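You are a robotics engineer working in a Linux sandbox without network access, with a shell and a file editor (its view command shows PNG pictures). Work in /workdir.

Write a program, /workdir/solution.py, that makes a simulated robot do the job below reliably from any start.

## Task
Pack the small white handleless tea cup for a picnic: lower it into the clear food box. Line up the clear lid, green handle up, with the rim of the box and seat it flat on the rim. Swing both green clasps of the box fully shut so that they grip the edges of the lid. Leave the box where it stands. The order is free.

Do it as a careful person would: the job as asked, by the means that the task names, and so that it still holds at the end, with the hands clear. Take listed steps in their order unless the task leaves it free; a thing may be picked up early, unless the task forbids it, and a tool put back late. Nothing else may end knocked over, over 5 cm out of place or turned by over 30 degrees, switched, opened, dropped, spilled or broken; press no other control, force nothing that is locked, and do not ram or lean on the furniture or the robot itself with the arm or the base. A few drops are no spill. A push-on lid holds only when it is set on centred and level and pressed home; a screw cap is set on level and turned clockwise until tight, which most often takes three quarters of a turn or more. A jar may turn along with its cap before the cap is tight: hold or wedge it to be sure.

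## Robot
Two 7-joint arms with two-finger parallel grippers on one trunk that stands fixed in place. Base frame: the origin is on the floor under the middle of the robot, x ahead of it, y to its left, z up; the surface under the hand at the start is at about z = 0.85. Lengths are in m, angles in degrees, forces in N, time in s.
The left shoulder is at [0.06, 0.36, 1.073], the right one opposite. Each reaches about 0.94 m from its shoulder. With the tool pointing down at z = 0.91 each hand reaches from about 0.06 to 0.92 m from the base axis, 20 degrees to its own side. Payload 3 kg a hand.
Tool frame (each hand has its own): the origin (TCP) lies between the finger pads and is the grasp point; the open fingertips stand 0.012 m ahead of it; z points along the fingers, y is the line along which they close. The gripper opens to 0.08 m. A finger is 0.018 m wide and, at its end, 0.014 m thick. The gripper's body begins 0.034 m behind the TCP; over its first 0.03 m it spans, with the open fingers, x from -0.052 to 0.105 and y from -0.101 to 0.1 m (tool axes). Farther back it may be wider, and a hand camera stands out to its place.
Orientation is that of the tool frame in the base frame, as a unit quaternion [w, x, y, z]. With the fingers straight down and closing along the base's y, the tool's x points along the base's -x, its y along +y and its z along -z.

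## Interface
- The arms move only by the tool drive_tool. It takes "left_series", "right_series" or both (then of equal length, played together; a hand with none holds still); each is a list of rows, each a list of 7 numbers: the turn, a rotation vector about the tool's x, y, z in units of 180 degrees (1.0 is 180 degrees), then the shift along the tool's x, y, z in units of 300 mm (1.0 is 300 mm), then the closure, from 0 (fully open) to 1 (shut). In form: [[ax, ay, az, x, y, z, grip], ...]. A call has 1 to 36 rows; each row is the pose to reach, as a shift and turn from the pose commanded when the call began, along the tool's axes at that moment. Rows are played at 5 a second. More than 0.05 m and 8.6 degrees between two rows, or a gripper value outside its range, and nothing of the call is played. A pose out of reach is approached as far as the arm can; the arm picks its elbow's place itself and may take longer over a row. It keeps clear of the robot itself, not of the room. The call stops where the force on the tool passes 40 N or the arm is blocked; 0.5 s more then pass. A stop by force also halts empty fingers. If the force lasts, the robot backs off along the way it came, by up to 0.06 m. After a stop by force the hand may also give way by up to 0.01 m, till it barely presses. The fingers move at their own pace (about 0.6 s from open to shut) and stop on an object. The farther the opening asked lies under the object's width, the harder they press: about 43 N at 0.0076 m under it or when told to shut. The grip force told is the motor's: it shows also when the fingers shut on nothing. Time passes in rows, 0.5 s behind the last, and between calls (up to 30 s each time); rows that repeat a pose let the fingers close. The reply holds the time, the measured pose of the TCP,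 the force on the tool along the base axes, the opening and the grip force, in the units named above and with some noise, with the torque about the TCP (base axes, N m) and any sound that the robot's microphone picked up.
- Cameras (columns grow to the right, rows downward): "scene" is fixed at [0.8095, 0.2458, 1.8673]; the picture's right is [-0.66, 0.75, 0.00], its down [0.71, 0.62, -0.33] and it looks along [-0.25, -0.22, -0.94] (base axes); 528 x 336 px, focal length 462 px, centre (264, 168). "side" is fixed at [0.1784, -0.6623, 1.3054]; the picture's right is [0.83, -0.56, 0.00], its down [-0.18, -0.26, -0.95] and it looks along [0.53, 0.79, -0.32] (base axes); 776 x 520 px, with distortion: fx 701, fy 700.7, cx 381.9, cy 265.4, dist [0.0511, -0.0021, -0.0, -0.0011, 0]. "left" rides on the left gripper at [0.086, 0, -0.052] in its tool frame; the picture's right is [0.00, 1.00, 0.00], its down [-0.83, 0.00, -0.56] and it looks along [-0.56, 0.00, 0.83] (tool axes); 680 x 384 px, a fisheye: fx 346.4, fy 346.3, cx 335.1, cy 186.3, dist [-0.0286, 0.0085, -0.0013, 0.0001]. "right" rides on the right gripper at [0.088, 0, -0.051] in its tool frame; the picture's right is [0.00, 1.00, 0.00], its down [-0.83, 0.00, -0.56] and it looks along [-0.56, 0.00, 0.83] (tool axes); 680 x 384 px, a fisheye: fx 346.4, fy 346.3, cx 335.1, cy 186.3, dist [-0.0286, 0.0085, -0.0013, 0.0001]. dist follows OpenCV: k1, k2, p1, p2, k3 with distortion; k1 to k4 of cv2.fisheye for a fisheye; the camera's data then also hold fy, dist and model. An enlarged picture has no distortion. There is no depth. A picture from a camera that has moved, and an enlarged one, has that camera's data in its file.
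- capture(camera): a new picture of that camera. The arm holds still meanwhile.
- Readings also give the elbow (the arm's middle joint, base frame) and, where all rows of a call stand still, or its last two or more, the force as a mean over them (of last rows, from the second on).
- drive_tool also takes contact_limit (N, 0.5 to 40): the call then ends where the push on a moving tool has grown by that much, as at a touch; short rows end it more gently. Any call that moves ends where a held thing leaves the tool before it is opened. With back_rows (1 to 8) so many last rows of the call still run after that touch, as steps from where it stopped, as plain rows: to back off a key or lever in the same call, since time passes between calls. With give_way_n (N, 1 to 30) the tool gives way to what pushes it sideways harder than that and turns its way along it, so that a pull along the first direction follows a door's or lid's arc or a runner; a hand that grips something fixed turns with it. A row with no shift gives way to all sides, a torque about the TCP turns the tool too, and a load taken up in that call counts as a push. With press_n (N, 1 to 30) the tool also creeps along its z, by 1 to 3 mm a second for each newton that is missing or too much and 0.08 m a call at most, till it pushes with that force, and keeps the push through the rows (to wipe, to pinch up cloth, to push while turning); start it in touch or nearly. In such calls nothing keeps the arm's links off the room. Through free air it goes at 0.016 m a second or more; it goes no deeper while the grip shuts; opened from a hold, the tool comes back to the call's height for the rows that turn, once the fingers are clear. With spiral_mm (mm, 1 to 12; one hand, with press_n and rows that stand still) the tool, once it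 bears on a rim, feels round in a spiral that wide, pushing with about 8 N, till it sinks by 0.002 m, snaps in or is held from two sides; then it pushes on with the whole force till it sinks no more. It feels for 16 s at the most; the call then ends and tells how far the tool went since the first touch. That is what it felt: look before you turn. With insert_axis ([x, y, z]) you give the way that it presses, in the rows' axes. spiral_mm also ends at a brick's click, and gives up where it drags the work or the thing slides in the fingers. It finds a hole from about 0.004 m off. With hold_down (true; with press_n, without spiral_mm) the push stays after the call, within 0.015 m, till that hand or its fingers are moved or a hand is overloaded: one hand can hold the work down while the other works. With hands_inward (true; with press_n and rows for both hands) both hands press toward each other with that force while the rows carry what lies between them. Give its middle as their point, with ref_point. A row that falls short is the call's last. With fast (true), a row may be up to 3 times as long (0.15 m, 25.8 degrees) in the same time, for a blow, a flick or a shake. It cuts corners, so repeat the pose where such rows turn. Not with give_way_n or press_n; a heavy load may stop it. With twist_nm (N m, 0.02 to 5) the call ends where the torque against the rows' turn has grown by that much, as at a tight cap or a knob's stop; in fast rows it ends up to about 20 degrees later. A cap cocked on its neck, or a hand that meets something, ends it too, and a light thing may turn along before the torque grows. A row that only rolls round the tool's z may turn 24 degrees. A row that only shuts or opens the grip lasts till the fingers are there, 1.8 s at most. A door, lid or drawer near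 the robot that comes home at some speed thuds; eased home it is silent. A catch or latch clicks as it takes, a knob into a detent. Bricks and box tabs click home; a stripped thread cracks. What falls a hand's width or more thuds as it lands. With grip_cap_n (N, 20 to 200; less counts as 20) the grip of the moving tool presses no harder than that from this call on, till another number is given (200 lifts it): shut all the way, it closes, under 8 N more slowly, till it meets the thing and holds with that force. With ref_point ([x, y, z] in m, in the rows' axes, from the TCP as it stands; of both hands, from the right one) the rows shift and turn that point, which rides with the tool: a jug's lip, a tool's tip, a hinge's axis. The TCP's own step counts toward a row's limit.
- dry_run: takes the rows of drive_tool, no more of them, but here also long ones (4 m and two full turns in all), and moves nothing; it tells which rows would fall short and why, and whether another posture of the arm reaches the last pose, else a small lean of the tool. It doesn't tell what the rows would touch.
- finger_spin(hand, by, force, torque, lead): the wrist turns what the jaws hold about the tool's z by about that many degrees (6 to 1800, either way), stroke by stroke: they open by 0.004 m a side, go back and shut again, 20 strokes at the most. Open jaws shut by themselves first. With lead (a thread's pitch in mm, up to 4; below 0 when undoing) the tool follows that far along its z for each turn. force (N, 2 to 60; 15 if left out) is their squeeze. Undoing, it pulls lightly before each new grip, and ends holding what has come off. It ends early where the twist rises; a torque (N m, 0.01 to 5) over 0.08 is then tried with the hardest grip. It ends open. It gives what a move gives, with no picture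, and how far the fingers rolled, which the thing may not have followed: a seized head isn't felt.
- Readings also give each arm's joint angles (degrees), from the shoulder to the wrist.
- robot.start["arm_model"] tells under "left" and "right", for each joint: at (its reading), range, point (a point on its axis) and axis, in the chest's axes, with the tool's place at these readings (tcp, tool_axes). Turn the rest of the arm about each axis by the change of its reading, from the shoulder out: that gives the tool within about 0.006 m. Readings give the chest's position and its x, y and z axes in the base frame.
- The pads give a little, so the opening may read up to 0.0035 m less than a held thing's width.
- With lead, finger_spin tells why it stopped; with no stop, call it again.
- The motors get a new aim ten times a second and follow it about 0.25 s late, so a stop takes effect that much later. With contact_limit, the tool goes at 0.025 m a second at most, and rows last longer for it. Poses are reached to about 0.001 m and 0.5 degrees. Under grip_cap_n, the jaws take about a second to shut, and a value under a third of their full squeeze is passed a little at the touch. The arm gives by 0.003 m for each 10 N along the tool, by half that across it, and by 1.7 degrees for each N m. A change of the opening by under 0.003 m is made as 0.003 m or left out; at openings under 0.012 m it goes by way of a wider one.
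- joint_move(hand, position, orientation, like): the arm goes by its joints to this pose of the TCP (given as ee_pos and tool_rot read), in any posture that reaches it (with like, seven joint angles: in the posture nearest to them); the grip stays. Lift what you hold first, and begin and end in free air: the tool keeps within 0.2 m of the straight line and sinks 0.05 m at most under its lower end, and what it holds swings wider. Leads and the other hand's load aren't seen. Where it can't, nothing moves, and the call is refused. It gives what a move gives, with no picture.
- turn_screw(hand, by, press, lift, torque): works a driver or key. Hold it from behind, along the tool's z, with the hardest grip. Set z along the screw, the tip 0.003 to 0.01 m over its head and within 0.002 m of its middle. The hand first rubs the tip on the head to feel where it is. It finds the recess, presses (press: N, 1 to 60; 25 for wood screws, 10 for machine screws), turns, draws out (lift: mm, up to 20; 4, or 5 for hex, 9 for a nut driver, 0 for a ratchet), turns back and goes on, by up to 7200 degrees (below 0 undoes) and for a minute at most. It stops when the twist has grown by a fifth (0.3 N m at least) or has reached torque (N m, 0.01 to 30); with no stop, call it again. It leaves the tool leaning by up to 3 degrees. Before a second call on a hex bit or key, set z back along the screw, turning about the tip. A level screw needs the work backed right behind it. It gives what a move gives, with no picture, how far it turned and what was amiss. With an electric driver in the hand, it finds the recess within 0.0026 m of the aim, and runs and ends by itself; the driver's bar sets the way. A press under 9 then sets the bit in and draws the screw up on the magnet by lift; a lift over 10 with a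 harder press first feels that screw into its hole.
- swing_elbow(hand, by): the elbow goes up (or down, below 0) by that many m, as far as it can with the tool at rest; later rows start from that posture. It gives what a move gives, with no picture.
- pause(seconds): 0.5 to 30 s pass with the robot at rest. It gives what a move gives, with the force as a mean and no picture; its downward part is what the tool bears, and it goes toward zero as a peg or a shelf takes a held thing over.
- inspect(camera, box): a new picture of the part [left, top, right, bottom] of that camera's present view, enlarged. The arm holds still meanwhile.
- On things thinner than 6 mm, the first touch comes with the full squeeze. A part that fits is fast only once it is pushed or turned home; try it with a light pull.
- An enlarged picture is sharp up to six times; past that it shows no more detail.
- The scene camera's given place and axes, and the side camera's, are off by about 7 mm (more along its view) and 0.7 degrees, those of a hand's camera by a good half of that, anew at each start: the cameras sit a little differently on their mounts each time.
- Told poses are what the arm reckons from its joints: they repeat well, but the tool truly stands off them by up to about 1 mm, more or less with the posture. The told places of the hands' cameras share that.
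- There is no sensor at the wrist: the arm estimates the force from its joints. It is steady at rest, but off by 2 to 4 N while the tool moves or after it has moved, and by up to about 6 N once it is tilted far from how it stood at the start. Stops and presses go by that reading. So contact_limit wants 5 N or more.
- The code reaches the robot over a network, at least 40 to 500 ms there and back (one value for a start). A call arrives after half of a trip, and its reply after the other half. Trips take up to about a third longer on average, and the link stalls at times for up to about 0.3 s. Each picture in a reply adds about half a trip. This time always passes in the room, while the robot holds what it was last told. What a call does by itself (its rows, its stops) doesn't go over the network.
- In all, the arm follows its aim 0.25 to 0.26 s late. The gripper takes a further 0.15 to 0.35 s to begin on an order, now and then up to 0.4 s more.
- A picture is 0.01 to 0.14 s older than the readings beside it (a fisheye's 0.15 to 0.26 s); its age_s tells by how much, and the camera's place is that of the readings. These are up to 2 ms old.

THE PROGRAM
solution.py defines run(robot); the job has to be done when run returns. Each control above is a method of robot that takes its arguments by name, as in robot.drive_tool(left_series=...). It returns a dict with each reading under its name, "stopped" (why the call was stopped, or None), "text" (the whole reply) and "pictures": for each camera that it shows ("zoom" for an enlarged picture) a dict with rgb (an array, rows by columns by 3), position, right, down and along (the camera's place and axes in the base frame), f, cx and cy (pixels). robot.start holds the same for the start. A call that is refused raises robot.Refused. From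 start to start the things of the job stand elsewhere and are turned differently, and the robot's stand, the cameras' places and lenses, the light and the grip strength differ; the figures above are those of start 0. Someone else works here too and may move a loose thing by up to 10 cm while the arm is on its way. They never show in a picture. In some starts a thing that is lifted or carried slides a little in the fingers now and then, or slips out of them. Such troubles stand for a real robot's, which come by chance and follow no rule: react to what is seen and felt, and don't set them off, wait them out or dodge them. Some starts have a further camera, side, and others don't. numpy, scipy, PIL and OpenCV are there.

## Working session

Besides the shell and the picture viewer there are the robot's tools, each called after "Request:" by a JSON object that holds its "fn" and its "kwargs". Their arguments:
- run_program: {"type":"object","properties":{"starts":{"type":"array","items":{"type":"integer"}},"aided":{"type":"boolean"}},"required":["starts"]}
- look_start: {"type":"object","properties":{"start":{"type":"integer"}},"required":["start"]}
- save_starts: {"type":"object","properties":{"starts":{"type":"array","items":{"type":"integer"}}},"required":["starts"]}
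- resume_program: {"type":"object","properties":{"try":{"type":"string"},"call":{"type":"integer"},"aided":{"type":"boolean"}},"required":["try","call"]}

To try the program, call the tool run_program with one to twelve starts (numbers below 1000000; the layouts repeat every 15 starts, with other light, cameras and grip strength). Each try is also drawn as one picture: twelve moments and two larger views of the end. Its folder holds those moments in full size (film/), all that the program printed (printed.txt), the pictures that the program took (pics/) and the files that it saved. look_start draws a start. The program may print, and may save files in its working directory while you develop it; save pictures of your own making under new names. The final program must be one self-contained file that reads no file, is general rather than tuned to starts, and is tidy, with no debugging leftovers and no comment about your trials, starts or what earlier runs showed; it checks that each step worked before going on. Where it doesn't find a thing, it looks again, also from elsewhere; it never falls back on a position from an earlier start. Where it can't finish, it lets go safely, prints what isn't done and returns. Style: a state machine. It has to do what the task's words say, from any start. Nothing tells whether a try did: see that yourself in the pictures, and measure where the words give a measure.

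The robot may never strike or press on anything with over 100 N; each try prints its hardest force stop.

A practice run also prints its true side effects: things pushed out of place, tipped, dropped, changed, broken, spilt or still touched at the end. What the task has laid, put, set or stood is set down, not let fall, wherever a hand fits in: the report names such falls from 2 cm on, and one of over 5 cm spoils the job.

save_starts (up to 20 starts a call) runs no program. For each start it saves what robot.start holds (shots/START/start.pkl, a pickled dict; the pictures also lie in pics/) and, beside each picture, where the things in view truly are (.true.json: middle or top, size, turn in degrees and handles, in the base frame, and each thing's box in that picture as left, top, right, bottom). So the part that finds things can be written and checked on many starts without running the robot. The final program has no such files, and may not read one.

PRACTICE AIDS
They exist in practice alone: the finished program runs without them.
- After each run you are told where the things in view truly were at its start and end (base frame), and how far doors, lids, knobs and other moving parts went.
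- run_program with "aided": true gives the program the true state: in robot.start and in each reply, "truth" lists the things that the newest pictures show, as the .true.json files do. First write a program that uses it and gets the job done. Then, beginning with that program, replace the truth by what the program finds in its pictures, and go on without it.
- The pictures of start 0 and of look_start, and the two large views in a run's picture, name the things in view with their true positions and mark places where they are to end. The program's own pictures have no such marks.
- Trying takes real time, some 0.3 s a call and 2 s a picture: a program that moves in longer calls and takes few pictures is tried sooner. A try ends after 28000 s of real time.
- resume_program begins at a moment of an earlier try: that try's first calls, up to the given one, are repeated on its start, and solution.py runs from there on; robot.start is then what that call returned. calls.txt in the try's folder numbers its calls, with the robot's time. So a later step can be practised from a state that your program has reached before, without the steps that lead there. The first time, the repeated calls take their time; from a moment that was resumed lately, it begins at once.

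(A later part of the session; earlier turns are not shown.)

Request:
{"fn": "run_program", "kwargs": {"starts": [8,9,10,11,12,13,14,19,22], "aided": true}}

```text
start 8: the program ran to its end; ended at 211 s after 129 calls; force stops 0; side effects: none; picture: runs/024_start8/film.png
truly, at the start (base frame, m): small tea cup middle [0.591, 0.225, 0.885], turned 143.0 degrees; clear food box middle [0.555, 0.062, 0.891], turned -110.0 degrees; clear box lid middle [0.618, -0.209, 0.869], turned -136.0 degrees; clear box top [0.555, 0.062, 0.933], turned -110.0 degrees; green box clasp middle [0.652, 0.027, 0.913], turned to 100.0 degrees (shut 0.0, open 150.0); green box clasp middle [0.459, 0.097, 0.913], turned to 100.0 degrees (shut 0.0, open 150.0)
truly, at the end (base frame, m): small tea cup middle [0.559, 0.059, 0.889], turned 32.0 degrees; clear food box middle [0.559, 0.061, 0.891], turned -110.0 degrees; clear box lid middle [0.559, 0.061, 0.947], turned -110.0 degrees; clear box top [0.559, 0.061, 0.933], turned -110.0 degrees; green box clasp middle [0.64, 0.031, 0.932], turned to -0.0 degrees (shut 0.0, open 150.0); green box clasp middle [0.478, 0.09, 0.932], turned to 0.1 degrees (shut 0.0, open 150.0)
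truly, parts that move: green box clasp turns from 0 (shut) to 150 (open) degrees: 100 at the start, 100 to 100 on the way, 100 at the end; green box clasp turns from 0 (shut) to 150 (open) degrees: 100 at the start, 100 to 100 on the way, 100 at the end; top drawer unit drawer slides from 0 (shut) to 663 (open) mm: 0 at the start, 0 to 0 on the way, 0 at the end; second drawer unit drawer slides from 0 (shut) to 663 (open) mm: 0 at the start, 0 to 0 on the way, 0 at the end; green box clasp turns from 0 (shut) to 150 (open) degrees: 55.2 at the start, 55.2 to 55.2 on the way, 55.2 at the end; green box clasp turns from 0 (shut) to 150 (open) degrees: 100.1 at the start, 100.1 to 100.1 on the way, 100.1 at the end; green box clasp turns from 0 (shut) to 150 (open) degrees: 12.6 at the start, -0 to 12.6 on the way, -0 at the end; green box clasp turns from 0 (shut) to 150 (open) degrees: -0 at the start, -0 to -0 on the way, -0 at the end
The cup is packed, the lid is seated and both clasps are shut.

start 9: the program ran to its end; ended at 208 s after 131 calls; force stops 0; side effects: none; picture: runs/024_start9/film.png
truly, at the start (base frame, m): small tea cup middle [0.57, 0.176, 0.885], turned 121.0 degrees; clear food box middle [0.694, 0.009, 0.891], turned -3.0 degrees; clear box lid middle [0.677, -0.22, 0.869], turned 74.0 degrees; clear box top [0.694, 0.009, 0.933], turned -3.0 degrees; green box clasp middle [0.7, 0.111, 0.913], turned to 100.0 degrees (shut 0.0, open 150.0); green box clasp middle [0.688, -0.094, 0.913], turned to 100.0 degrees (shut 0.0, open 150.0); mug middle [0.86, 0.18, 0.897], turned 110.0 degrees
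truly, at the end (base frame, m): small tea cup middle [0.695, 0.01, 0.889], turned 118.0 degrees; clear food box middle [0.694, 0.009, 0.891], turned -3.0 degrees; clear box lid middle [0.695, 0.009, 0.947], turned -3.0 degrees; clear box top [0.694, 0.009, 0.933], turned -3.0 degrees; green box clasp middle [0.699, 0.095, 0.932], turned to -0.0 degrees (shut 0.0, open 150.0); green box clasp middle [0.69, -0.077, 0.932], turned to 0.1 degrees (shut 0.0, open 150.0)
truly, parts that move: green box clasp turns from 0 (shut) to 150 (open) degrees: 100 at the start, -0 to 100 on the way, -0 at the end; green box clasp turns from 0 (shut) to 150 (open) degrees: 100 at the start, 100 to 100 on the way, 100 at the end; top drawer unit drawer slides from 0 (shut) to 663 (open) mm: 0 at the start, 0 to 0 on the way, 0 at the end; second drawer unit drawer slides from 0 (shut) to 663 (open) mm: 0 at the start, 0 to 0 on the way, 0 at the end; green box clasp turns from 0 (shut) to 150 (open) degrees: 100 at the start, 100 to 100 on the way, 100 at the end; green box clasp turns from 0 (shut) to 150 (open) degrees: 55.3 at the start, -0 to 55.3 on the way, -0 at the end; green box clasp turns from 0 (shut) to 150 (open) degrees: 100.1 at the start, 100.1 to 100.1 on the way, 100.1 at the end; green box clasp turns from 0 (shut) to 150 (open) degrees: 56.9 at the start, 56.9 to 56.9 on the way, 56.9 at the end
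The cup is packed, the lid is seated and both clasps are shut.

start 10: the program ran to its end; ended at 220 s after 128 calls; force stops 0; side effects: none; picture: runs/024_start10/film.png
truly, at the start (base frame, m): small tea cup middle [0.51, 0.259, 0.885], turned 66.0 degrees; clear food box middle [0.561, -0.029, 0.891], turned -179.0 degrees; clear box lid middle [0.635, -0.249, 0.869], turned -52.0 degrees; clear box top [0.561, -0.029, 0.933], turned -179.0 degrees; green box clasp middle [0.564, -0.132, 0.913], turned to 100.0 degrees (shut 0.0, open 150.0); green box clasp middle [0.558, 0.074, 0.913], turned to 100.0 degrees (shut 0.0, open 150.0); mug middle [0.81, 0.18, 0.897], turned 110.0 degrees; plastic board middle [0.82, 0.43, 0.855], turned -88.0 degrees; lid middle [0.985, 0.29, 0.949], turned -70.0 degrees; teaspoon middle [0.89, 0.24, 0.857], turned -5.0 degrees; tumbler middle [0.95, 0.17, 0.896], turned -90.0 degrees; emptied jam jar middle [0.985, 0.29, 0.901], turned -70.0 degrees
truly, at the end (base frame, m): small tea cup middle [0.56, -0.026, 0.889], turned 67.0 degrees; clear food box middle [0.561, -0.028, 0.891], turned -178.0 degrees; clear box lid middle [0.561, -0.027, 0.947], turned 2.0 degrees; clear box top [0.561, -0.028, 0.933], turned -178.0 degrees; green box clasp middle [0.564, -0.114, 0.932], turned to 0.0 degrees (shut 0.0, open 150.0); green box clasp middle [0.558, 0.059, 0.932], turned to 0.1 degrees (shut 0.0, open 150.0)
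truly, parts that move: green box clasp turns from 0 (shut) to 150 (open) degrees: 100 at the start, 100 to 100 on the way, 100 at the end; green box clasp turns from 0 (shut) to 150 (open) degrees: 100 at the start, 100 to 100 on the way, 100 at the end; top drawer unit drawer slides from 0 (shut) to 663 (open) mm: 0 at the start, 0 to 0 on the way, 0 at the end; second drawer unit drawer slides from 0 (shut) to 663 (open) mm: 0 at the start, 0 to 0 on the way, 0 at the end; green box clasp turns from 0 (shut) to 150 (open) degrees: 54.6 at the start, 0.1 to 54.6 on the way, 0.1 at the end; green box clasp turns from 0 (shut) to 150 (open) degrees: 100.1 at the start, 100.1 to 100.1 on the way, 100.1 at the end; green box clasp turns from 0 (shut) to 150 (open) degrees: 0 at the start, 0 to 0 on the way, 0 at the end; green box clasp turns from 0 (shut) to 150 (open) degrees: 55.9 at the start, 0.1 to 55.9 on the way, 0.1 at the end
The cup is packed, the lid is seated and both clasps are shut.

start 11: the program ran to its end; ended at 266 s after 152 calls; force stops 0; side effects: none; picture: runs/024_start11/film.png
truly, at the start (base frame, m): small tea cup middle [0.759, 0.262, 0.885], turned 114.0 degrees; clear food box middle [0.663, 0.109, 0.891], turned 130.0 degrees; clear box lid middle [0.751, -0.249, 0.869], turned 37.0 degrees; clear box top [0.663, 0.109, 0.933], turned 130.0 degrees; green box clasp middle [0.585, 0.042, 0.913], turned to 100.0 degrees (shut 0.0, open 150.0); green box clasp middle [0.741, 0.175, 0.913], turned to 100.0 degrees (shut 0.0, open 150.0)
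truly, at the end (base frame, m): small tea cup middle [0.665, 0.11, 0.889], turned -159.0 degrees; clear food box middle [0.664, 0.109, 0.891], turned 131.0 degrees; clear box lid middle [0.664, 0.109, 0.947], turned -49.0 degrees; clear box top [0.664, 0.109, 0.933], turned 131.0 degrees; green box clasp middle [0.599, 0.053, 0.932], turned to 0.1 degrees (shut 0.0, open 150.0); green box clasp middle [0.73, 0.166, 0.932], turned to -0.0 degrees (shut 0.0, open 150.0)
truly, parts that move: green box clasp turns from 0 (shut) to 150 (open) degrees: 100 at the start, 100 to 100 on the way, 100 at the end; green box clasp turns from 0 (shut) to 150 (open) degrees: 100 at the start, 100 to 100 on the way, 100 at the end; top drawer unit drawer slides from 0 (shut) to 663 (open) mm: 0 at the start, 0 to 0 on the way, 0 at the end; kettle switch turns from 0 (shut) to 14 (open) degrees: 0 at the start, 0 to 0 on the way, 0 at the end; second drawer unit drawer slides from 0 (shut) to 663 (open) mm: 0 at the start, 0 to 0 on the way, 0 at the end; green box clasp turns from 0 (shut) to 150 (open) degrees: 100.1 at the start, 100.1 to 100.1 on the way, 100.1 at the end; green box clasp turns from 0 (shut) to 150 (open) degrees: 58.8 at the start, 58.8 to 58.8 on the way, 58.8 at the end; green box clasp turns from 0 (shut) to 150 (open) degrees: 100.1 at the start, 100.1 to 100.1 on the way, 100.1 at the end
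pick lid: the lid is not where it was
The cup is packed, the lid is seated and both clasps are shut.

start 12: the program ran to its end; ended at 202 s after 134 calls; force stops 0; side effects: none; picture: runs/024_start12/film.png
truly, at the start (base frame, m): small tea cup middle [0.742, 0.242, 0.885], turned 96.0 degrees; clear food box middle [0.65, -0.01, 0.891], turned 114.0 degrees; clear box lid middle [0.683, -0.209, 0.869], turned 180.0 degrees; clear box top [0.65, -0.01, 0.933], turned 114.0 degrees; green box clasp middle [0.556, -0.051, 0.913], turned to 100.0 degrees (shut 0.0, open 150.0); green box clasp middle [0.744, 0.031, 0.913], turned to 100.0 degrees (shut 0.0, open 150.0); mug middle [0.86, 0.23, 0.897], turned 110.0 degrees
truly, at the end (base frame, m): small tea cup middle [0.648, -0.013, 0.889], turned -1.0 degrees; clear food box middle [0.648, -0.011, 0.891], turned 114.0 degrees; clear box lid middle [0.648, -0.011, 0.947], turned 114.0 degrees; clear box top [0.648, -0.011, 0.933], turned 114.0 degrees; green box clasp middle [0.569, -0.046, 0.932], turned to 0.1 degrees (shut 0.0, open 150.0); green box clasp middle [0.727, 0.024, 0.932], turned to 0.0 degrees (shut 0.0, open 150.0)
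truly, parts that move: green box clasp turns from 0 (shut) to 150 (open) degrees: 100 at the start, 100 to 100 on the way, 100 at the end; green box clasp turns from 0 (shut) to 150 (open) degrees: 100 at the start, 100 to 100 on the way, 100 at the end; top drawer unit drawer slides from 0 (shut) to 663 (open) mm: 0 at the start, 0 to 0 on the way, 0 at the end; second drawer unit drawer slides from 0 (shut) to 663 (open) mm: 0 at the start, 0 to 0 on the way, 0 at the end; green box clasp turns from 0 (shut) to 150 (open) degrees: 100 at the start, 100 to 100 on the way, 100 at the end; green box clasp turns from 0 (shut) to 150 (open) degrees: 100.1 at the start, 100.1 to 100.1 on the way, 100.1 at the end; green box clasp turns from 0 (shut) to 150 (open) degrees: 63.8 at the start, 63.8 to 63.8 on the way, 63.8 at the end; green box clasp turns from 0 (shut) to 150 (open) degrees: 100.1 at the start, 100.1 to 100.1 on the way, 100.1 at the end
The cup is packed, the lid is seated and both clasps are shut.

start 13: the program ran to its end; ended at 205 s after 135 calls; force stops 0; side effects: none; picture: runs/024_start13/film.png
truly, at the start (base frame, m): small tea cup middle [0.601, 0.332, 0.885], turned -130.0 degrees; clear food box middle [0.611, 0.042, 0.891], turned 116.0 degrees; clear box lid middle [0.629, -0.252, 0.869], turned -136.0 degrees; clear box top [0.611, 0.042, 0.933], turned 116.0 degrees; green box clasp middle [0.519, -0.003, 0.913], turned to 100.0 degrees (shut 0.0, open 150.0); green box clasp middle [0.703, 0.087, 0.913], turned to 100.0 degrees (shut 0.0, open 150.0); mug middle [0.86, 0.18, 0.897], turned 110.0 degrees
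truly, at the end (base frame, m): small tea cup middle [0.611, 0.042, 0.889], turned -165.0 degrees; clear food box middle [0.61, 0.042, 0.891], turned 116.0 degrees; clear box lid middle [0.61, 0.042, 0.947], turned 116.0 degrees; clear box top [0.61, 0.042, 0.933], turned 116.0 degrees; green box clasp middle [0.533, 0.004, 0.932], turned to 0.1 degrees (shut 0.0, open 150.0); green box clasp middle [0.688, 0.08, 0.932], turned to 0.0 degrees (shut 0.0, open 150.0)
truly, parts that move: green box clasp turns from 0 (shut) to 150 (open) degrees: 100 at the start, 0.1 to 100 on the way, 0.1 at the end; green box clasp turns from 0 (shut) to 150 (open) degrees: 100 at the start, 100 to 100 on the way, 100 at the end; top drawer unit drawer slides from 0 (shut) to 663 (open) mm: 0 at the start, 0 to 0 on the way, 0 at the end; second drawer unit drawer slides from 0 (shut) to 663 (open) mm: 0 at the start, 0 to 0 on the way, 0 at the end; green box clasp turns from 0 (shut) to 150 (open) degrees: 100.1 at the start, 100.1 to 100.1 on the way, 100.1 at the end; green box clasp turns from 0 (shut) to 150 (open) degrees: 58.5 at the start, 0.1 to 58.5 on the way, 0.1 at the end; green box clasp turns from 0 (shut) to 150 (open) degrees: 0 at the start, 0 to 0 on the way, 0 at the end
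The cup is packed, the lid is seated and both clasps are shut.

start 14: the program ran to its end; ended at 793 s after 377 calls; force stops 0; side effects: tea cup is still touched; picture: runs/024_start14/film.png
truly, at the start (base frame, m): small tea cup middle [0.702, 0.219, 0.885], turned -101.0 degrees; clear food box middle [0.663, 0.003, 0.891], turned -70.0 degrees; clear box lid middle [0.619, -0.24, 0.869], turned -94.0 degrees; clear box top [0.663, 0.003, 0.933], turned -70.0 degrees; green box clasp middle [0.76, 0.037, 0.913], turned to 100.0 degrees (shut 0.0, open 150.0); green box clasp middle [0.566, -0.032, 0.913], turned to 100.0 degrees (shut 0.0, open 150.0)
truly, at the end (base frame, m): small tea cup middle [0.421, 0.451, 1.168], turned -105.0 degrees; clear food box middle [0.663, 0.003, 0.891], turned -70.0 degrees; clear box lid middle [0.619, -0.24, 0.869], turned -94.0 degrees; clear box top [0.663, 0.003, 0.933], turned -70.0 degrees; green box clasp middle [0.76, 0.037, 0.913], turned to 100.0 degrees (shut 0.0, open 150.0); green box clasp middle [0.566, -0.032, 0.913], turned to 100.0 degrees (shut 0.0, open 150.0)
truly, parts that move: green box clasp turns from 0 (shut) to 150 (open) degrees: 100 at the start, 100 to 100 on the way, 100 at the end; green box clasp turns from 0 (shut) to 150 (open) degrees: 100 at the start, 100 to 100 on the way, 100 at the end; top drawer unit drawer slides from 0 (shut) to 663 (open) mm: 0 at the start, 0 to 0 on the way, 0 at the end; kettle switch turns from 0 (shut) to 14 (open) degrees: 0 at the start, 0 to 0 on the way, 0 at the end
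pick cup: stopped in row 4 (left hand): the held thing left the tool; the commanded pose is now the measured one
find cup: the cup is not to be seen
find cup: the cup is not to be seen
find cup: the cup is not to be seen
find cup: the cup is not to be seen
find cup: the cup is not to be seen
find cup: the cup is not to be seen
find cup: the cup is not to be seen
find cup: the cup is not to be seen
Giving up at 'find cup'. Not done: cup, lid and clasps.

start 19: the program ran to its end; ended at 203 s after 129 calls; force stops 0; side effects: none; picture: runs/024_start19/film.png
truly, at the start (base frame, m): small tea cup middle [0.635, 0.311, 0.885], turned 112.0 degrees; clear food box middle [0.632, 0.18, 0.891], turned 87.0 degrees; clear box lid middle [0.563, -0.075, 0.869], turned 140.0 degrees; clear box top [0.632, 0.18, 0.933], turned 87.0 degrees; green box clasp middle [0.529, 0.185, 0.913], turned to 100.0 degrees (shut 0.0, open 150.0); green box clasp middle [0.735, 0.175, 0.913], turned to 100.0 degrees (shut 0.0, open 150.0)
truly, at the end (base frame, m): small tea cup middle [0.629, 0.179, 0.889], turned -11.0 degrees; clear food box middle [0.629, 0.179, 0.891], turned 87.0 degrees; clear box lid middle [0.629, 0.179, 0.947], turned -93.0 degrees; clear box top [0.629, 0.179, 0.933], turned 87.0 degrees; green box clasp middle [0.543, 0.184, 0.932], turned to -0.0 degrees (shut 0.0, open 150.0); green box clasp middle [0.716, 0.175, 0.932], turned to 0.0 degrees (shut 0.0, open 150.0)
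truly, parts that move: green box clasp turns from 0 (shut) to 150 (open) degrees: 100 at the start, 100 to 100 on the way, 100 at the end; green box clasp turns from 0 (shut) to 150 (open) degrees: 100 at the start, 100 to 100 on the way, 100 at the end; top drawer unit drawer slides from 0 (shut) to 663 (open) mm: 0 at the start, 0 to 0 on the way, 0 at the end; kettle switch turns from 0 (shut) to 14 (open) degrees: 0 at the start, 0 to 0 on the way, 0 at the end; second drawer unit drawer slides from 0 (shut) to 663 (open) mm: 0 at the start, 0 to 0 on the way, 0 at the end; green box clasp turns from 0 (shut) to 150 (open) degrees: 100.1 at the start, 100.1 to 100.1 on the way, 100.1 at the end; green box clasp turns from 0 (shut) to 150 (open) degrees: 66.5 at the start, 66.5 to 66.5 on the way, 66.5 at the end; green box clasp turns from 0 (shut) to 150 (open) degrees: 100.1 at the start, 100.1 to 100.1 on the way, 100.1 at the end
The cup is packed, the lid is seated and both clasps are shut.

start 22: the program ran to its end; ended at 274 s after 206 calls; force stops 0; side effects: none; picture: runs/024_start22/film.png
truly, at the start (base frame, m): small tea cup middle [0.581, 0.355, 0.885], turned 96.0 degrees; clear food box middle [0.648, 0.207, 0.891], turned 97.0 degrees; clear box lid middle [0.636, -0.186, 0.869], turned -19.0 degrees; clear box top [0.648, 0.207, 0.933], turned 97.0 degrees; green box clasp middle [0.546, 0.194, 0.913], turned to 100.0 degrees (shut 0.0, open 150.0); green box clasp middle [0.75, 0.22, 0.913], turned to 100.0 degrees (shut 0.0, open 150.0)
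truly, at the end (base frame, m): small tea cup middle [0.649, 0.206, 0.889], turned 75.0 degrees; clear food box middle [0.649, 0.206, 0.891], turned 98.0 degrees; clear box lid middle [0.649, 0.205, 0.947], turned -82.0 degrees; clear box top [0.649, 0.206, 0.933], turned 98.0 degrees; green box clasp middle [0.563, 0.194, 0.932], turned to -0.0 degrees (shut 0.0, open 150.0); green box clasp middle [0.734, 0.218, 0.932], turned to 0.0 degrees (shut 0.0, open 150.0)
truly, parts that move: green box clasp turns from 0 (shut) to 150 (open) degrees: 100 at the start, 100 to 100.1 on the way, 100.1 at the end; green box clasp turns from 0 (shut) to 150 (open) degrees: 100 at the start, 0 to 100.1 on the way, 0 at the end; top drawer unit drawer slides from 0 (shut) to 663 (open) mm: 0 at the start, 0 to 0 on the way, 0 at the end; right pot cupboard door turns from 0 (shut) to 108 (open) degrees: 0 at the start, 0 to 0 on the way, 0 at the end; second drawer unit drawer slides from 0 (shut) to 663 (open) mm: 0 at the start, 0 to 0 on the way, 0 at the end; green box clasp turns from 0 (shut) to 150 (open) degrees: 100.1 at the start, 100.1 to 100.2 on the way, 100.2 at the end; green box clasp turns from 0 (shut) to 150 (open) degrees: 100.1 at the start, 100.1 to 100.2 on the way, 100.2 at the end; green box clasp turns from 0 (shut) to 150 (open) degrees: 100.2 at the start, 100.2 to 100.2 on the way, 100.2 at the end
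pick lid: the lid is not where it was
The cup is packed, the lid is seated and both clasps are shut.
```

```bash
cd /workdir && ls && cat runs/024_start14/debug.txt | head -80; cat runs/024_start14/calls.txt | head -80
```

```text
build.py
dev
mont.py
pics
runs
shots
solution.py
src
start0
tab.py
find box 0.0
  look#0 right t 5.1  cup [0.702, 0.219, 0.885] -101.0 0; box [0.663, 0.003, 0.891] -70.0 0; lid [0.619, -0.24, 0.869] -94.0 0; c 100.0; c 100.0;
   spot box 0.57
   fit box q 0.67 green 0.50 [664.1   0.  857.9] yaw 19.44 tilt 0.42 moved [-10.9  -7.5   7.9]
calibrate 5.1
  look#1 right t 10.8  cup [0.702, 0.219, 0.885] -101.0 0; box [0.663, 0.003, 0.891] -70.0 0; lid [0.619, -0.24, 0.869] -94.0 0; c 100.0; c 100.0;
   fit box q 0.66 green 1.00 [662.2   0.1 858. ] yaw 19.62 tilt 0.30 moved [-1.8  0.1  0.1]
  look#2 right t 14.8  cup [0.702, 0.219, 0.885] -101.0 0; box [0.663, 0.003, 0.891] -70.0 0; lid [0.619, -0.24, 0.869] -94.0 0; c 100.0; c 100.0;
   fit box q 0.68 green 1.00 [665.4   0.6 857.8] yaw 19.54 tilt 0.28 moved [ 1.3  0.6 -0.1]
  look#3 right t 19.1  cup [0.702, 0.219, 0.885] -101.0 0; box [0.663, 0.003, 0.891] -70.0 0; lid [0.619, -0.24, 0.869] -94.0 0; c 100.0; c 100.0;
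   fit box q 0.68 green 0.49 [662.   -1.4 856.9] yaw 19.42 tilt 0.25 moved [-2.  -1.4 -1. ]
  look#4 right t 23.1  cup [0.702, 0.219, 0.885] -101.0 0; box [0.663, 0.003, 0.891] -70.0 0; lid [0.619, -0.24, 0.869] -94.0 0; c 100.0; c 100.0;
   fit box q 0.87 green 1.00 [664.4   1.9 858.6] yaw 19.50 tilt 0.22 moved [0.4 1.9 0.7]
   calib right [ 0.8 -5.2  7.5] [0.  0.2 0.3] [662.6   1.9 848.9] 19.347786391068023 q 0.65
  look#5 left t 34.1  cup [0.702, 0.219, 0.885] -101.0 0; box [0.663, 0.003, 0.891] -70.0 0; lid [0.619, -0.24, 0.869] -94.0 0; c 100.0; c 100.0;
   fit box q 0.65 green 1.00 [658.8   1.  856.3] yaw 19.82 tilt 0.25 moved [-3.8 -0.9  7.3]
  look#6 left t 38.1  cup [0.702, 0.219, 0.885] -101.0 0; box [0.663, 0.003, 0.891] -70.0 0; lid [0.619, -0.24, 0.869] -94.0 0; c 100.0; c 100.0;
   fit box q 0.65 green 1.00 [659.7   3.7 856.8] yaw 19.87 tilt 0.39 moved [-2.9  1.8  7.9]
  look#7 left t 42.4  cup [0.702, 0.219, 0.885] -101.0 0; box [0.663, 0.003, 0.891] -70.0 0; lid [0.619, -0.24, 0.869] -94.0 0; c 100.0; c 100.0;
   fit box q 0.61 green 0.62 [657.7   8.  854.4] yaw 19.59 tilt 0.41 moved [-4.9  6.1  5.5]
  look#8 left t 46.5  cup [0.702, 0.219, 0.885] -101.0 0; box [0.663, 0.003, 0.891] -70.0 0; lid [0.619, -0.24, 0.869] -94.0 0; c 100.0; c 100.0;
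   fit box q 0.82 green 1.00 [661.9   6.8 856.6] yaw 19.78 tilt 0.28 moved [-0.7  4.9  7.6]
   calib left [-0.2 -0.9  7.4] [-0.1  0.   0.2] [662.1   3.  849.9] 19.68412642923557 q 0.61
find cup 46.5
  look#9 left t 52.1  cup [0.702, 0.219, 0.885] -101.0 0; box [0.663, 0.003, 0.891] -70.0 0; lid [0.619, -0.24, 0.869] -94.0 0; c 100.0; c 100.0;
   cup 1.49 [700.  220.  849.9]
pick cup 52.1
   chose left cost 2.59 strain 0.02 spare 0.108 twist [72, 72, 5] yaw 15 lean 8 []
  look#10 left t 60.8  cup [0.702, 0.219, 0.885] -101.0 0; box [0.663, 0.003, 0.891] -70.0 0; lid [0.619, -0.24, 0.869] -94.0 0; c 100.0; c 100.0;
   cup 1.25 [700.  220.  849.9]
   width 0.0615
   stop stopped in row 4 (left hand): the held thing left the tool; the commanded pose is now the measured one [701.8 218.6 981.6] [-0.1, 1.4, -0.1]
find cup 86.2
  look#11 left t 90.6  cup [0.454, 0.239, 1.173] -111.0 6; box [0.663, 0.003, 0.891] -70.0 0; lid [0.619, -0.24, 0.869] -94.0 0; c 100.0; c 100.0;
   cup 0.43 [630.  -60.  849.9]
  look#12 right t 98.7  cup [0.414, 0.449, 1.173] -111.0 6; box [0.663, 0.003, 0.891] -70.0 0; lid [0.619, -0.24, 0.869] -94.0 0; c 100.0; c 100.0;
   cup 0.52 [ 800.  -500.   849.9]
  look#13 left t 108.0  cup [0.598, 0.202, 1.17] -162.0 1; box [0.663, 0.003, 0.891] -70.0 0; lid [0.619, -0.24, 0.869] -94.0 0; c 100.0; c 100.0;
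   cup 0.48 [625.  -60.  849.9]
  look#14 right t 117.5  cup [0.417, 0.449, 1.171] -112.0 0; box [0.663, 0.003, 0.891] -70.0 0; lid [0.619, -0.24, 0.869] -94.0 0; c 100.0; c 100.0;
   cup 0.61 [600.   25.  849.9]
  look#15 left t 124.8  cup [0.497, 0.418, 1.171] -102.0 1; box [0.663, 0.003, 0.891] -70.0 0; lid [0.619, -0.24, 0.869] -94.0 0; c 100.0; c 100.0;
   cup 0.49 [980.  110.  849.9]
  look#16 right t 130.9  cup [0.417, 0.447, 1.17] -111.0 0; box [0.663, 0.003, 0.891] -70.0 0; lid [0.619, -0.24, 0.869] -94.0 0; c 100.0; c 100.0;
   cup 0.50 [630.   40.  849.9]
  look#17 left t 138.1  cup [0.617, 0.278, 1.171] -111.0 0; box [0.663, 0.003, 0.891] -70.0 0; lid [0.619, -0.24, 0.869] -94.0 0; c 100.0; c 100.0;
   cup 0.46 [625.  -60.  849.9]
  look#18 right t 147.2  cup [0.416, 0.447, 1.17] -111.0 0; box [0.663, 0.003, 0.891] -70.0 0; lid [0.619, -0.24, 0.869] -94.0 0; c 100.0; c 100.0;
   cup 0.55 [735.   -0.  849.9]
  look#19 left t 157.3  cup [0.659, 0.304, 1.17] 140.0 1; box [0.663, 0.003, 0.891] -70.0 0; lid [0.619, -0.24, 0.869] -94.0 0; c 100.0; c 100.0;
   cup 0.53 [1005.   170.   849.9]
  look#20 right t 168.7  cup [0.417, 0.448, 1.17] -110.0 1; box [0.663, 0.003, 0.891] -70.0 0; lid [0.619, -0.24, 0.869] -94.0 0; c 100.0; c 100.0;
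   cup 0.49 [ 590.  -235.   849.9]
find cup 171.8
  look#21 left t 179.4  cup [0.457, 0.238, 1.171] -110.0 1; box [0.663, 0.003, 0.891] -70.0 0; lid [0.619, -0.24, 0.869] -94.0 0; c 100.0; c 100.0;
   cup 0.43 [795.  420.  849.9]
  look#22 right t 187.3  cup [0.418, 0.449, 1.17] -110.0 1; box [0.663, 0.003, 0.891] -70.0 0; lid [0.619, -0.24, 0.869] -94.0 0; c 100.0; c 100.0;
   cup 0.57 [ 800.  -500.   849.9]
  look#23 left t 196.7  cup [0.598, 0.201, 1.17] -160.0 2; box [0.663, 0.003, 0.891] -70.0 0; lid [0.619, -0.24, 0.869] -94.0 0; c 100.0; c 100.0;
   cup 0.43 [625.  -60.  849.9]
  look#24 right t 205.9  cup [0.418, 0.449, 1.17] -110.0 1; box [0.663, 0.003, 0.891] -70.0 0; lid [0.619, -0.24, 0.869] -94.0 0; c 100.0; c 100.0;
   cup 0.62 [600.   25.  849.9]
  look#25 left t 213.6  cup [0.499, 0.419, 1.17] -100.0 1; box [0.663, 0.003, 0.891] -70.0 0; lid [0.619, -0.24, 0.869] -94.0 0; c 100.0; c 100.0;
   cup 0.49 [980.  110.  849.9]
  look#26 right t 219.7  cup [0.418, 0.45, 1.17] -110.0 1; box [0.663, 0.003, 0.891] -70.0 0; lid [0.619, -0.24, 0.869] -94.0 0; c 100.0; c 100.0;
   cup 0.49 [ 630.  -245.   849.9]
  look#27 left t 226.9  cup [0.618, 0.28, 1.169] -110.0 1; box [0.663, 0.003, 0.891] -70.0 0; lid [0.619, -0.24, 0.869] -94.0 0; c 100.0; c 100.0;
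   cup 0.45 [625.  -60.  849.9]
  look#28 right t 235.6  cup [0.418, 0.45, 1.17] -110.0 1; box [0.663, 0.003, 0.891] -70.0 0; lid [0.619, -0.24, 0.869] -94.0 0; c 100.0; c 100.0;
   cup 0.51 [600.   25.  849.9]
  look#29 left t 245.1  cup [0.661, 0.302, 1.17] 141.0 1; box [0.663, 0.003, 0.891] -70.0 0; lid [0.619, -0.24, 0.869] -94.0 0; c 100.0; c 100.0;
   cup 0.54 [1005.   170.   849.9]
  look#30 right t 255.7  cup [0.419, 0.45, 1.17] -109.0 1; box [0.663, 0.003, 0.891] -70.0 0; lid [0.619, -0.24, 0.869] -94.0 0; c 100.0; c 100.0;
   cup 0.48 [ 675.  -245.   849.9]
find cup 258.8
  look#31 left t 266.2  cup [0.458, 0.241, 1.17] -109.0 1; box [0.663, 0.003, 0.891] -70.0 0; lid [0.619, -0.24, 0.869] -94.0 0; c 100.0; c 100.0;
   cup 0.42 [630.  -60.  849.9]
  look#32 right t 274.5  cup [0.418, 0.449, 1.169] -109.0 1; box [0.663, 0.003, 0.891] -70.0 0; lid [0.619, -0.24, 0.869] -94.0 0; c 100.0; c 100.0;
   cup 0.50 [ 800.  -500.   849.9]
  look#33 left t 283.2  cup [0.599, 0.201, 1.169] -159.0 1; box [0.663, 0.003, 0.891] -70.0 0; lid [0.619, -0.24, 0.869] -94.0 0; c 100.0; c 100.0;
1 2.3 s drive_tool
2 3.8 s drive_tool
3 5.1 s pause
4 5.4 s capture
5 9.6 s drive_tool
6 10.8 s pause
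7 11.1 s capture
8 13.4 s drive_tool
9 14.8 s pause
10 15.2 s capture
11 17.8 s drive_tool
12 19.1 s pause
13 19.4 s capture
14 21.8 s drive_tool
15 23.1 s pause
16 23.4 s capture
17 28.3 s drive_tool
18 32.7 s drive_tool
19 34.1 s pause
20 34.4 s capture
21 36.8 s drive_tool
22 38.1 s pause
23 38.4 s capture
24 41.0 s drive_tool
25 42.4 s pause
26 42.7 s capture
27 45.2 s drive_tool
28 46.5 s pause
29 46.8 s capture
30 50.8 s drive_tool
31 52.1 s pause
32 52.4 s capture
33 54.8 s dry_run
34 58.0 s drive_tool
35 59.4 s drive_tool
36 60.8 s pause
37 61.1 s capture
38 62.5 s drive_tool
39 65.0 s drive_tool
40 67.5 s drive_tool
41 69.0 s drive_tool
42 70.3 s pause
43 71.6 s drive_tool
44 72.6 s drive_tool
45 74.3 s drive_tool
46 78.3 s drive_tool
47 84.1 s drive_tool
48 86.2 s drive_tool
49 89.3 s drive_tool
50 90.6 s pause
51 90.9 s capture
52 95.0 s drive_tool
53 97.4 s drive_tool
54 98.7 s pause
55 99.0 s capture
56 103.2 s drive_tool
57 106.5 s drive_tool
58 108.0 s pause
59 108.3 s capture
60 112.9 s drive_tool
61 116.2 s drive_tool
62 117.5 s pause
63 117.9 s capture
64 122.1 s drive_tool
65 123.5 s drive_tool
66 124.8 s pause
67 125.1 s capture
68 128.2 s drive_tool
69 129.6 s drive_tool
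70 130.9 s pause
71 131.3 s capture
72 134.2 s drive_tool
73 136.8 s drive_tool
74 138.1 s pause
75 138.4 s capture
76 142.5 s drive_tool
77 145.9 s drive_tool
78 147.2 s pause
79 147.5 s capture
80 152.3 s drive_tool
```

```bash
cd /workdir && cat src/a_head.py src/b_geom.py src/d_hand.py
```

```text
"""Packs the tea cup into the food box, seats the lid on it and shuts both clasps.

Everything is found in the pictures of the two hand cameras, which are first calibrated on the box.
Lengths are in m and angles in degrees. The frames of box and lid stand on their foot, x lengthwise.
"""
import itertools

import cv2
import numpy as np
from scipy.optimize import least_squares
from scipy.spatial.transform import Rotation

X, Y, Z = np.eye(3)

# The robot
SHOULDER = np.array([0.06, 0.36, 1.073])
ARM_LENGTH, WRIST_LENGTH, WRIST_OFFSET = 0.715, 0.207, 0.088
CAMERA_PLACE, CAMERA_AXIS = np.array([0.087, 0, -0.052]), np.array([-0.56, 0, 0.83])
FULL_OPENING, FINGER_WIDTH, FINGERTIP = 0.08, 0.018, 0.012

# The counter and the things on it
COUNTER = 0.85
CLUTTER_FROM, CLUTTER_HEIGHT = 0.66, 0.097  # other things stand at the back of the counter
TRAVEL = COUNTER + 0.17
CUP_RADIUS, CUP_FOOT_RADIUS, CUP_HEIGHT = 0.0305, 0.029, 0.07
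HALF_LENGTH, HALF_WIDTH = 0.084, 0.062
BOX_FLOOR, BOX_HEIGHT = 0.004, 0.083
SEAT = 0.078                        # height of the seated lid's foot
HANDLE_HEIGHT = 0.035
HINGE = np.array([0.0865, 0, 0.066])
HEEL = np.array([0.003, 0, 0.0238])  # a shut clasp's outer corner, from its hinge
CLASP_SECTION = np.array([HEEL, [-0.008, 0, 0.0247], [-0.003, 0, 0.011], [0.003, 0, 0.011]])
CLASP_WIDTH = 0.066
CLASP_SHUT = 7.0


# ---------------------------------------------------------------- geometry

def unit(v):
    return v / (np.linalg.norm(v, axis=-1, keepdims=True) + 1e-12)


def turn(vector):
    """Rotation matrix of a rotation vector given in degrees."""
    return Rotation.from_rotvec(np.radians(vector)).as_matrix()


def wrap(angle, period=360.0):
    return (angle + period / 2) % period - period / 2


def bearing(v):
    return float(np.degrees(np.arctan2(v[1], v[0])))


def heading(angle):
    return turn(Z * angle)[:, 0]


class Pose:
    """A rigid placement: rotation matrix R and position p."""

    def __init__(self, R, p):
        self.R, self.p = np.array(R, float), np.array(p, float)

    @staticmethod
    def level(p, yaw=0.0):
        return Pose(turn(Z * yaw), p)

    def __call__(self, points):
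        return np.asarray(points) @ self.R.T + self.p

    def __matmul__(self, other):
        return Pose(self.R @ other.R, self(other.p))

    def inverse(self):
        return Pose(self.R.T, -self.R.T @ self.p)

    def shifted(self, shift):
        return Pose(self.R, self.p + shift)

    def nudged(self, step):
        """Shifted by step[:3] (m) and turned about its own origin by step[3:] (rad)."""
        return Pose(Rotation.from_rotvec(step[3:]).as_matrix() @ self.R, self.p + step[:3])

    @property
    def yaw(self):
        return bearing(self.R[:, 0])

    @property
    def tilt(self):
        return float(np.degrees(np.arccos(np.clip(self.R[2, 2], -1, 1))))


# ---------------------------------------------------------------- hands

DOWN = np.diag([-1.0, 1.0, -1.0])


class Setback(Exception):
    """A step did not work out; the message says what was seen or felt."""


def pointing(p, yaw, pitch=0.0, roll=0.0):
    """A tool pose with the fingers down and the camera looking towards yaw; pitch raises the camera."""
    return Pose(turn(Z * yaw) @ DOWN @ turn(Y * pitch) @ turn(X * roll), p)


def watching(target, distance, yaw, pitch=0.0):
    """The tool pose whose camera has the target in the middle of its picture."""
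    pose = pointing(target, yaw, pitch)
    return pose.shifted(-pose.R @ (CAMERA_PLACE + distance * CAMERA_AXIS))


def underside(opening):
    """Points just outside the underside of the gripper, in the tool frame."""
    def patch(xs, ys, z):
        spans = (np.linspace(a, b, int(abs(b - a) / 0.009) + 2) for a, b in (xs, ys))
        return list(itertools.product(*spans, [z]))

    points = patch((-0.036, 0.036), (-0.106, 0.106), -0.031) + patch((-0.058, -0.04), (-0.06, 0.06), -0.036)
    points += patch((0.05, 0.111), (-0.025, 0.025), -0.03)
    for side, (z, thickness) in itertools.product((1, -1), ((0.014, 0.02), (-0.012, 0.032))):
        points += patch((-0.013, 0.013), (side * (opening / 2 + 0.004), side * (opening / 2 + thickness)), z)
    return np.array(points)


class Hand:
    def __init__(self, robot, name):
        self.robot, self.name = robot, name
        self.side = 1 if name == "left" else -1
        self.shoulder = SHOULDER * [1, self.side, 1]
        self.rest = pointing([0.42, 0.45 * self.side, 1.2], 0)
        self.mount = Pose.level(np.zeros(3))
        self.calibrated = False
        self.read(robot.start)
        self.pose, self.opening = self.measured, self.width

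    def read(self, reply):
        w, x, y, z = reply[self.name + "_tool_rot"]
        self.measured = Pose(Rotation.from_quat([x, y, z, w]).as_matrix(), reply[self.name + "_ee_pos"])
        self.width = reply[self.name + "_gripper_width"]
        self.clicked = "click" in str(reply.get("heard"))
        if reply.get("heard"): DBG("   heard", reply["heard"]) #D
        self.reply = reply #D

    def settle(self):
        """Waits till the arm is still; the next move then starts from where it truly is."""
        self.read(self.robot.pause(seconds=0.5))
        self.pose = self.measured

    def look(self):
        self.settle()
        return View(CAPTURE(self), self.mount) #D
        return View(self.robot.capture(camera=self.name)["pictures"][self.name], self.mount)

    def wrist_turn(self, pose):
        """How far the wrist is turned from the middle of its range, and that middle as a yaw."""
        middle = bearing(pose.p - self.shoulder) - 45 * self.side
        _, _, z, w = Rotation.from_matrix(pose.R @ DOWN).as_quat()
        return wrap(np.degrees(2 * np.arctan2(z, w)) - middle), middle

    def spare_reach(self, pose):
        wrist = pose(-Z * WRIST_LENGTH) - self.shoulder
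        along = wrist @ pose.R[:, 2]
        return ARM_LENGTH - np.hypot(along, np.sqrt(wrist @ wrist - along ** 2) - WRIST_OFFSET)

    def strain(self, poses):
        """A cost that grows towards the end of the arm's reach and of the wrist's range."""
        reach = min(self.spare_reach(pose) for pose in poses)
        twist = max(abs(self.wrist_turn(pose)[0]) for pose in poses)
        if reach < 0.003 or twist > 155:
            return np.inf
        return 3 * max(0.0, 1 - reach / 0.04) ** 2 + 2 * (twist / 155) ** 6

    def drawn_in(self, pose):
        """The pose, moved level towards the shoulder as far as needed to be in reach."""
        inward = unit((self.shoulder - pose.p) * [1, 1, 0])
        for _ in range(100):
            if self.spare_reach(pose) > 0.008:
                break
            pose = pose.shifted(0.003 * inward)
        return pose

    def between(self, start, end, step, angle=8.0):
        """Poses from start to end, with the wrist turning through the middle of its range."""
        ends = []
        for pose in (start, end):
            yaw = sum(self.wrist_turn(pose))
            lean = Rotation.from_matrix(turn(-Z * yaw) @ pose.R @ DOWN).as_rotvec(degrees=True)
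            ends.append(np.r_[pose.p, lean[:2], yaw])
        change = ends[1] - ends[0]
        count = int(max(np.linalg.norm(change[:3]) / step, np.linalg.norm(change[3:]) / angle)) + 1
        return [Pose(turn(Z * v[5]) @ turn([v[3], v[4], 0]) @ DOWN, v[:3])
                for v in np.linspace(*ends, count + 1)[1:]]

    def rows(self, poses):
        steps = [self.pose.inverse() @ pose for pose in poses]
        closure = float(np.clip(1 - self.opening / FULL_OPENING, 0, 1))
        return {self.name + "_series": [[*(Rotation.from_matrix(s.R).as_rotvec() / np.pi).tolist(),
                                         *(s.p / 0.3).tolist(), closure] for s in steps]}

    def can_reach(self, poses):
        path = []
        for start, end in zip([self.pose, *poses], poses):
            path += self.between(start, end, 0.3, 70.0)
        text = self.robot.dry_run(**self.rows(path))["text"]
        if "fall short" in text: DBG("   dry", text) #D
        return "fall short" not in text

    def follow(self, poses, **options):
        """Plays the poses; returns why the arm stopped early, or None."""
        for first in range(0, len(poses), 21):
            part = poses[first:first + 21]
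            reply = self.robot.drive_tool(**self.rows(part), **options)
            self.read(reply)
            self.pose = self.measured if reply["stopped"] else part[-1]
            if reply["stopped"]:
                DBG("   stop", reply["stopped"][:110], self.measured.p * 1e3, reply[self.name + "_ft_force"]) #D
                return reply["stopped"]
        if np.linalg.norm(self.pose.p - self.measured.p) > 0.004: DBG("   SHORT", (self.measured.p - self.pose.p) * 1e3, reply["text"][-300:]) #D
        return None

    def move(self, pose, step=0.03, **options):
        stopped = self.follow(self.between(self.pose, pose, step), **options)
        if stopped:
            raise Setback(stopped)

    def touch(self, pose, step, force):
        """Moves towards the pose; tells whether something was met on the way."""
        return self.follow(self.between(self.pose, pose, step), contact_limit=force) is not None

    def raised(self, pose):
        return self.drawn_in(pose.shifted(Z * max(0.0, TRAVEL - pose.p[2])))

    def rise(self):
        if self.pose.p[2] < TRAVEL - 0.01:
            self.move(self.raised(self.pose), 0.02)

    def travel(self, pose):
        """Goes to the pose over the top of all that stands on the counter."""
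        self.rise()
        self.move(self.raised(pose))
        if pose.p[2] < TRAVEL:
            self.move(pose, 0.02)

    def grip(self, opening, **options):
        self.opening = opening
        self.follow([self.pose], **options)
```

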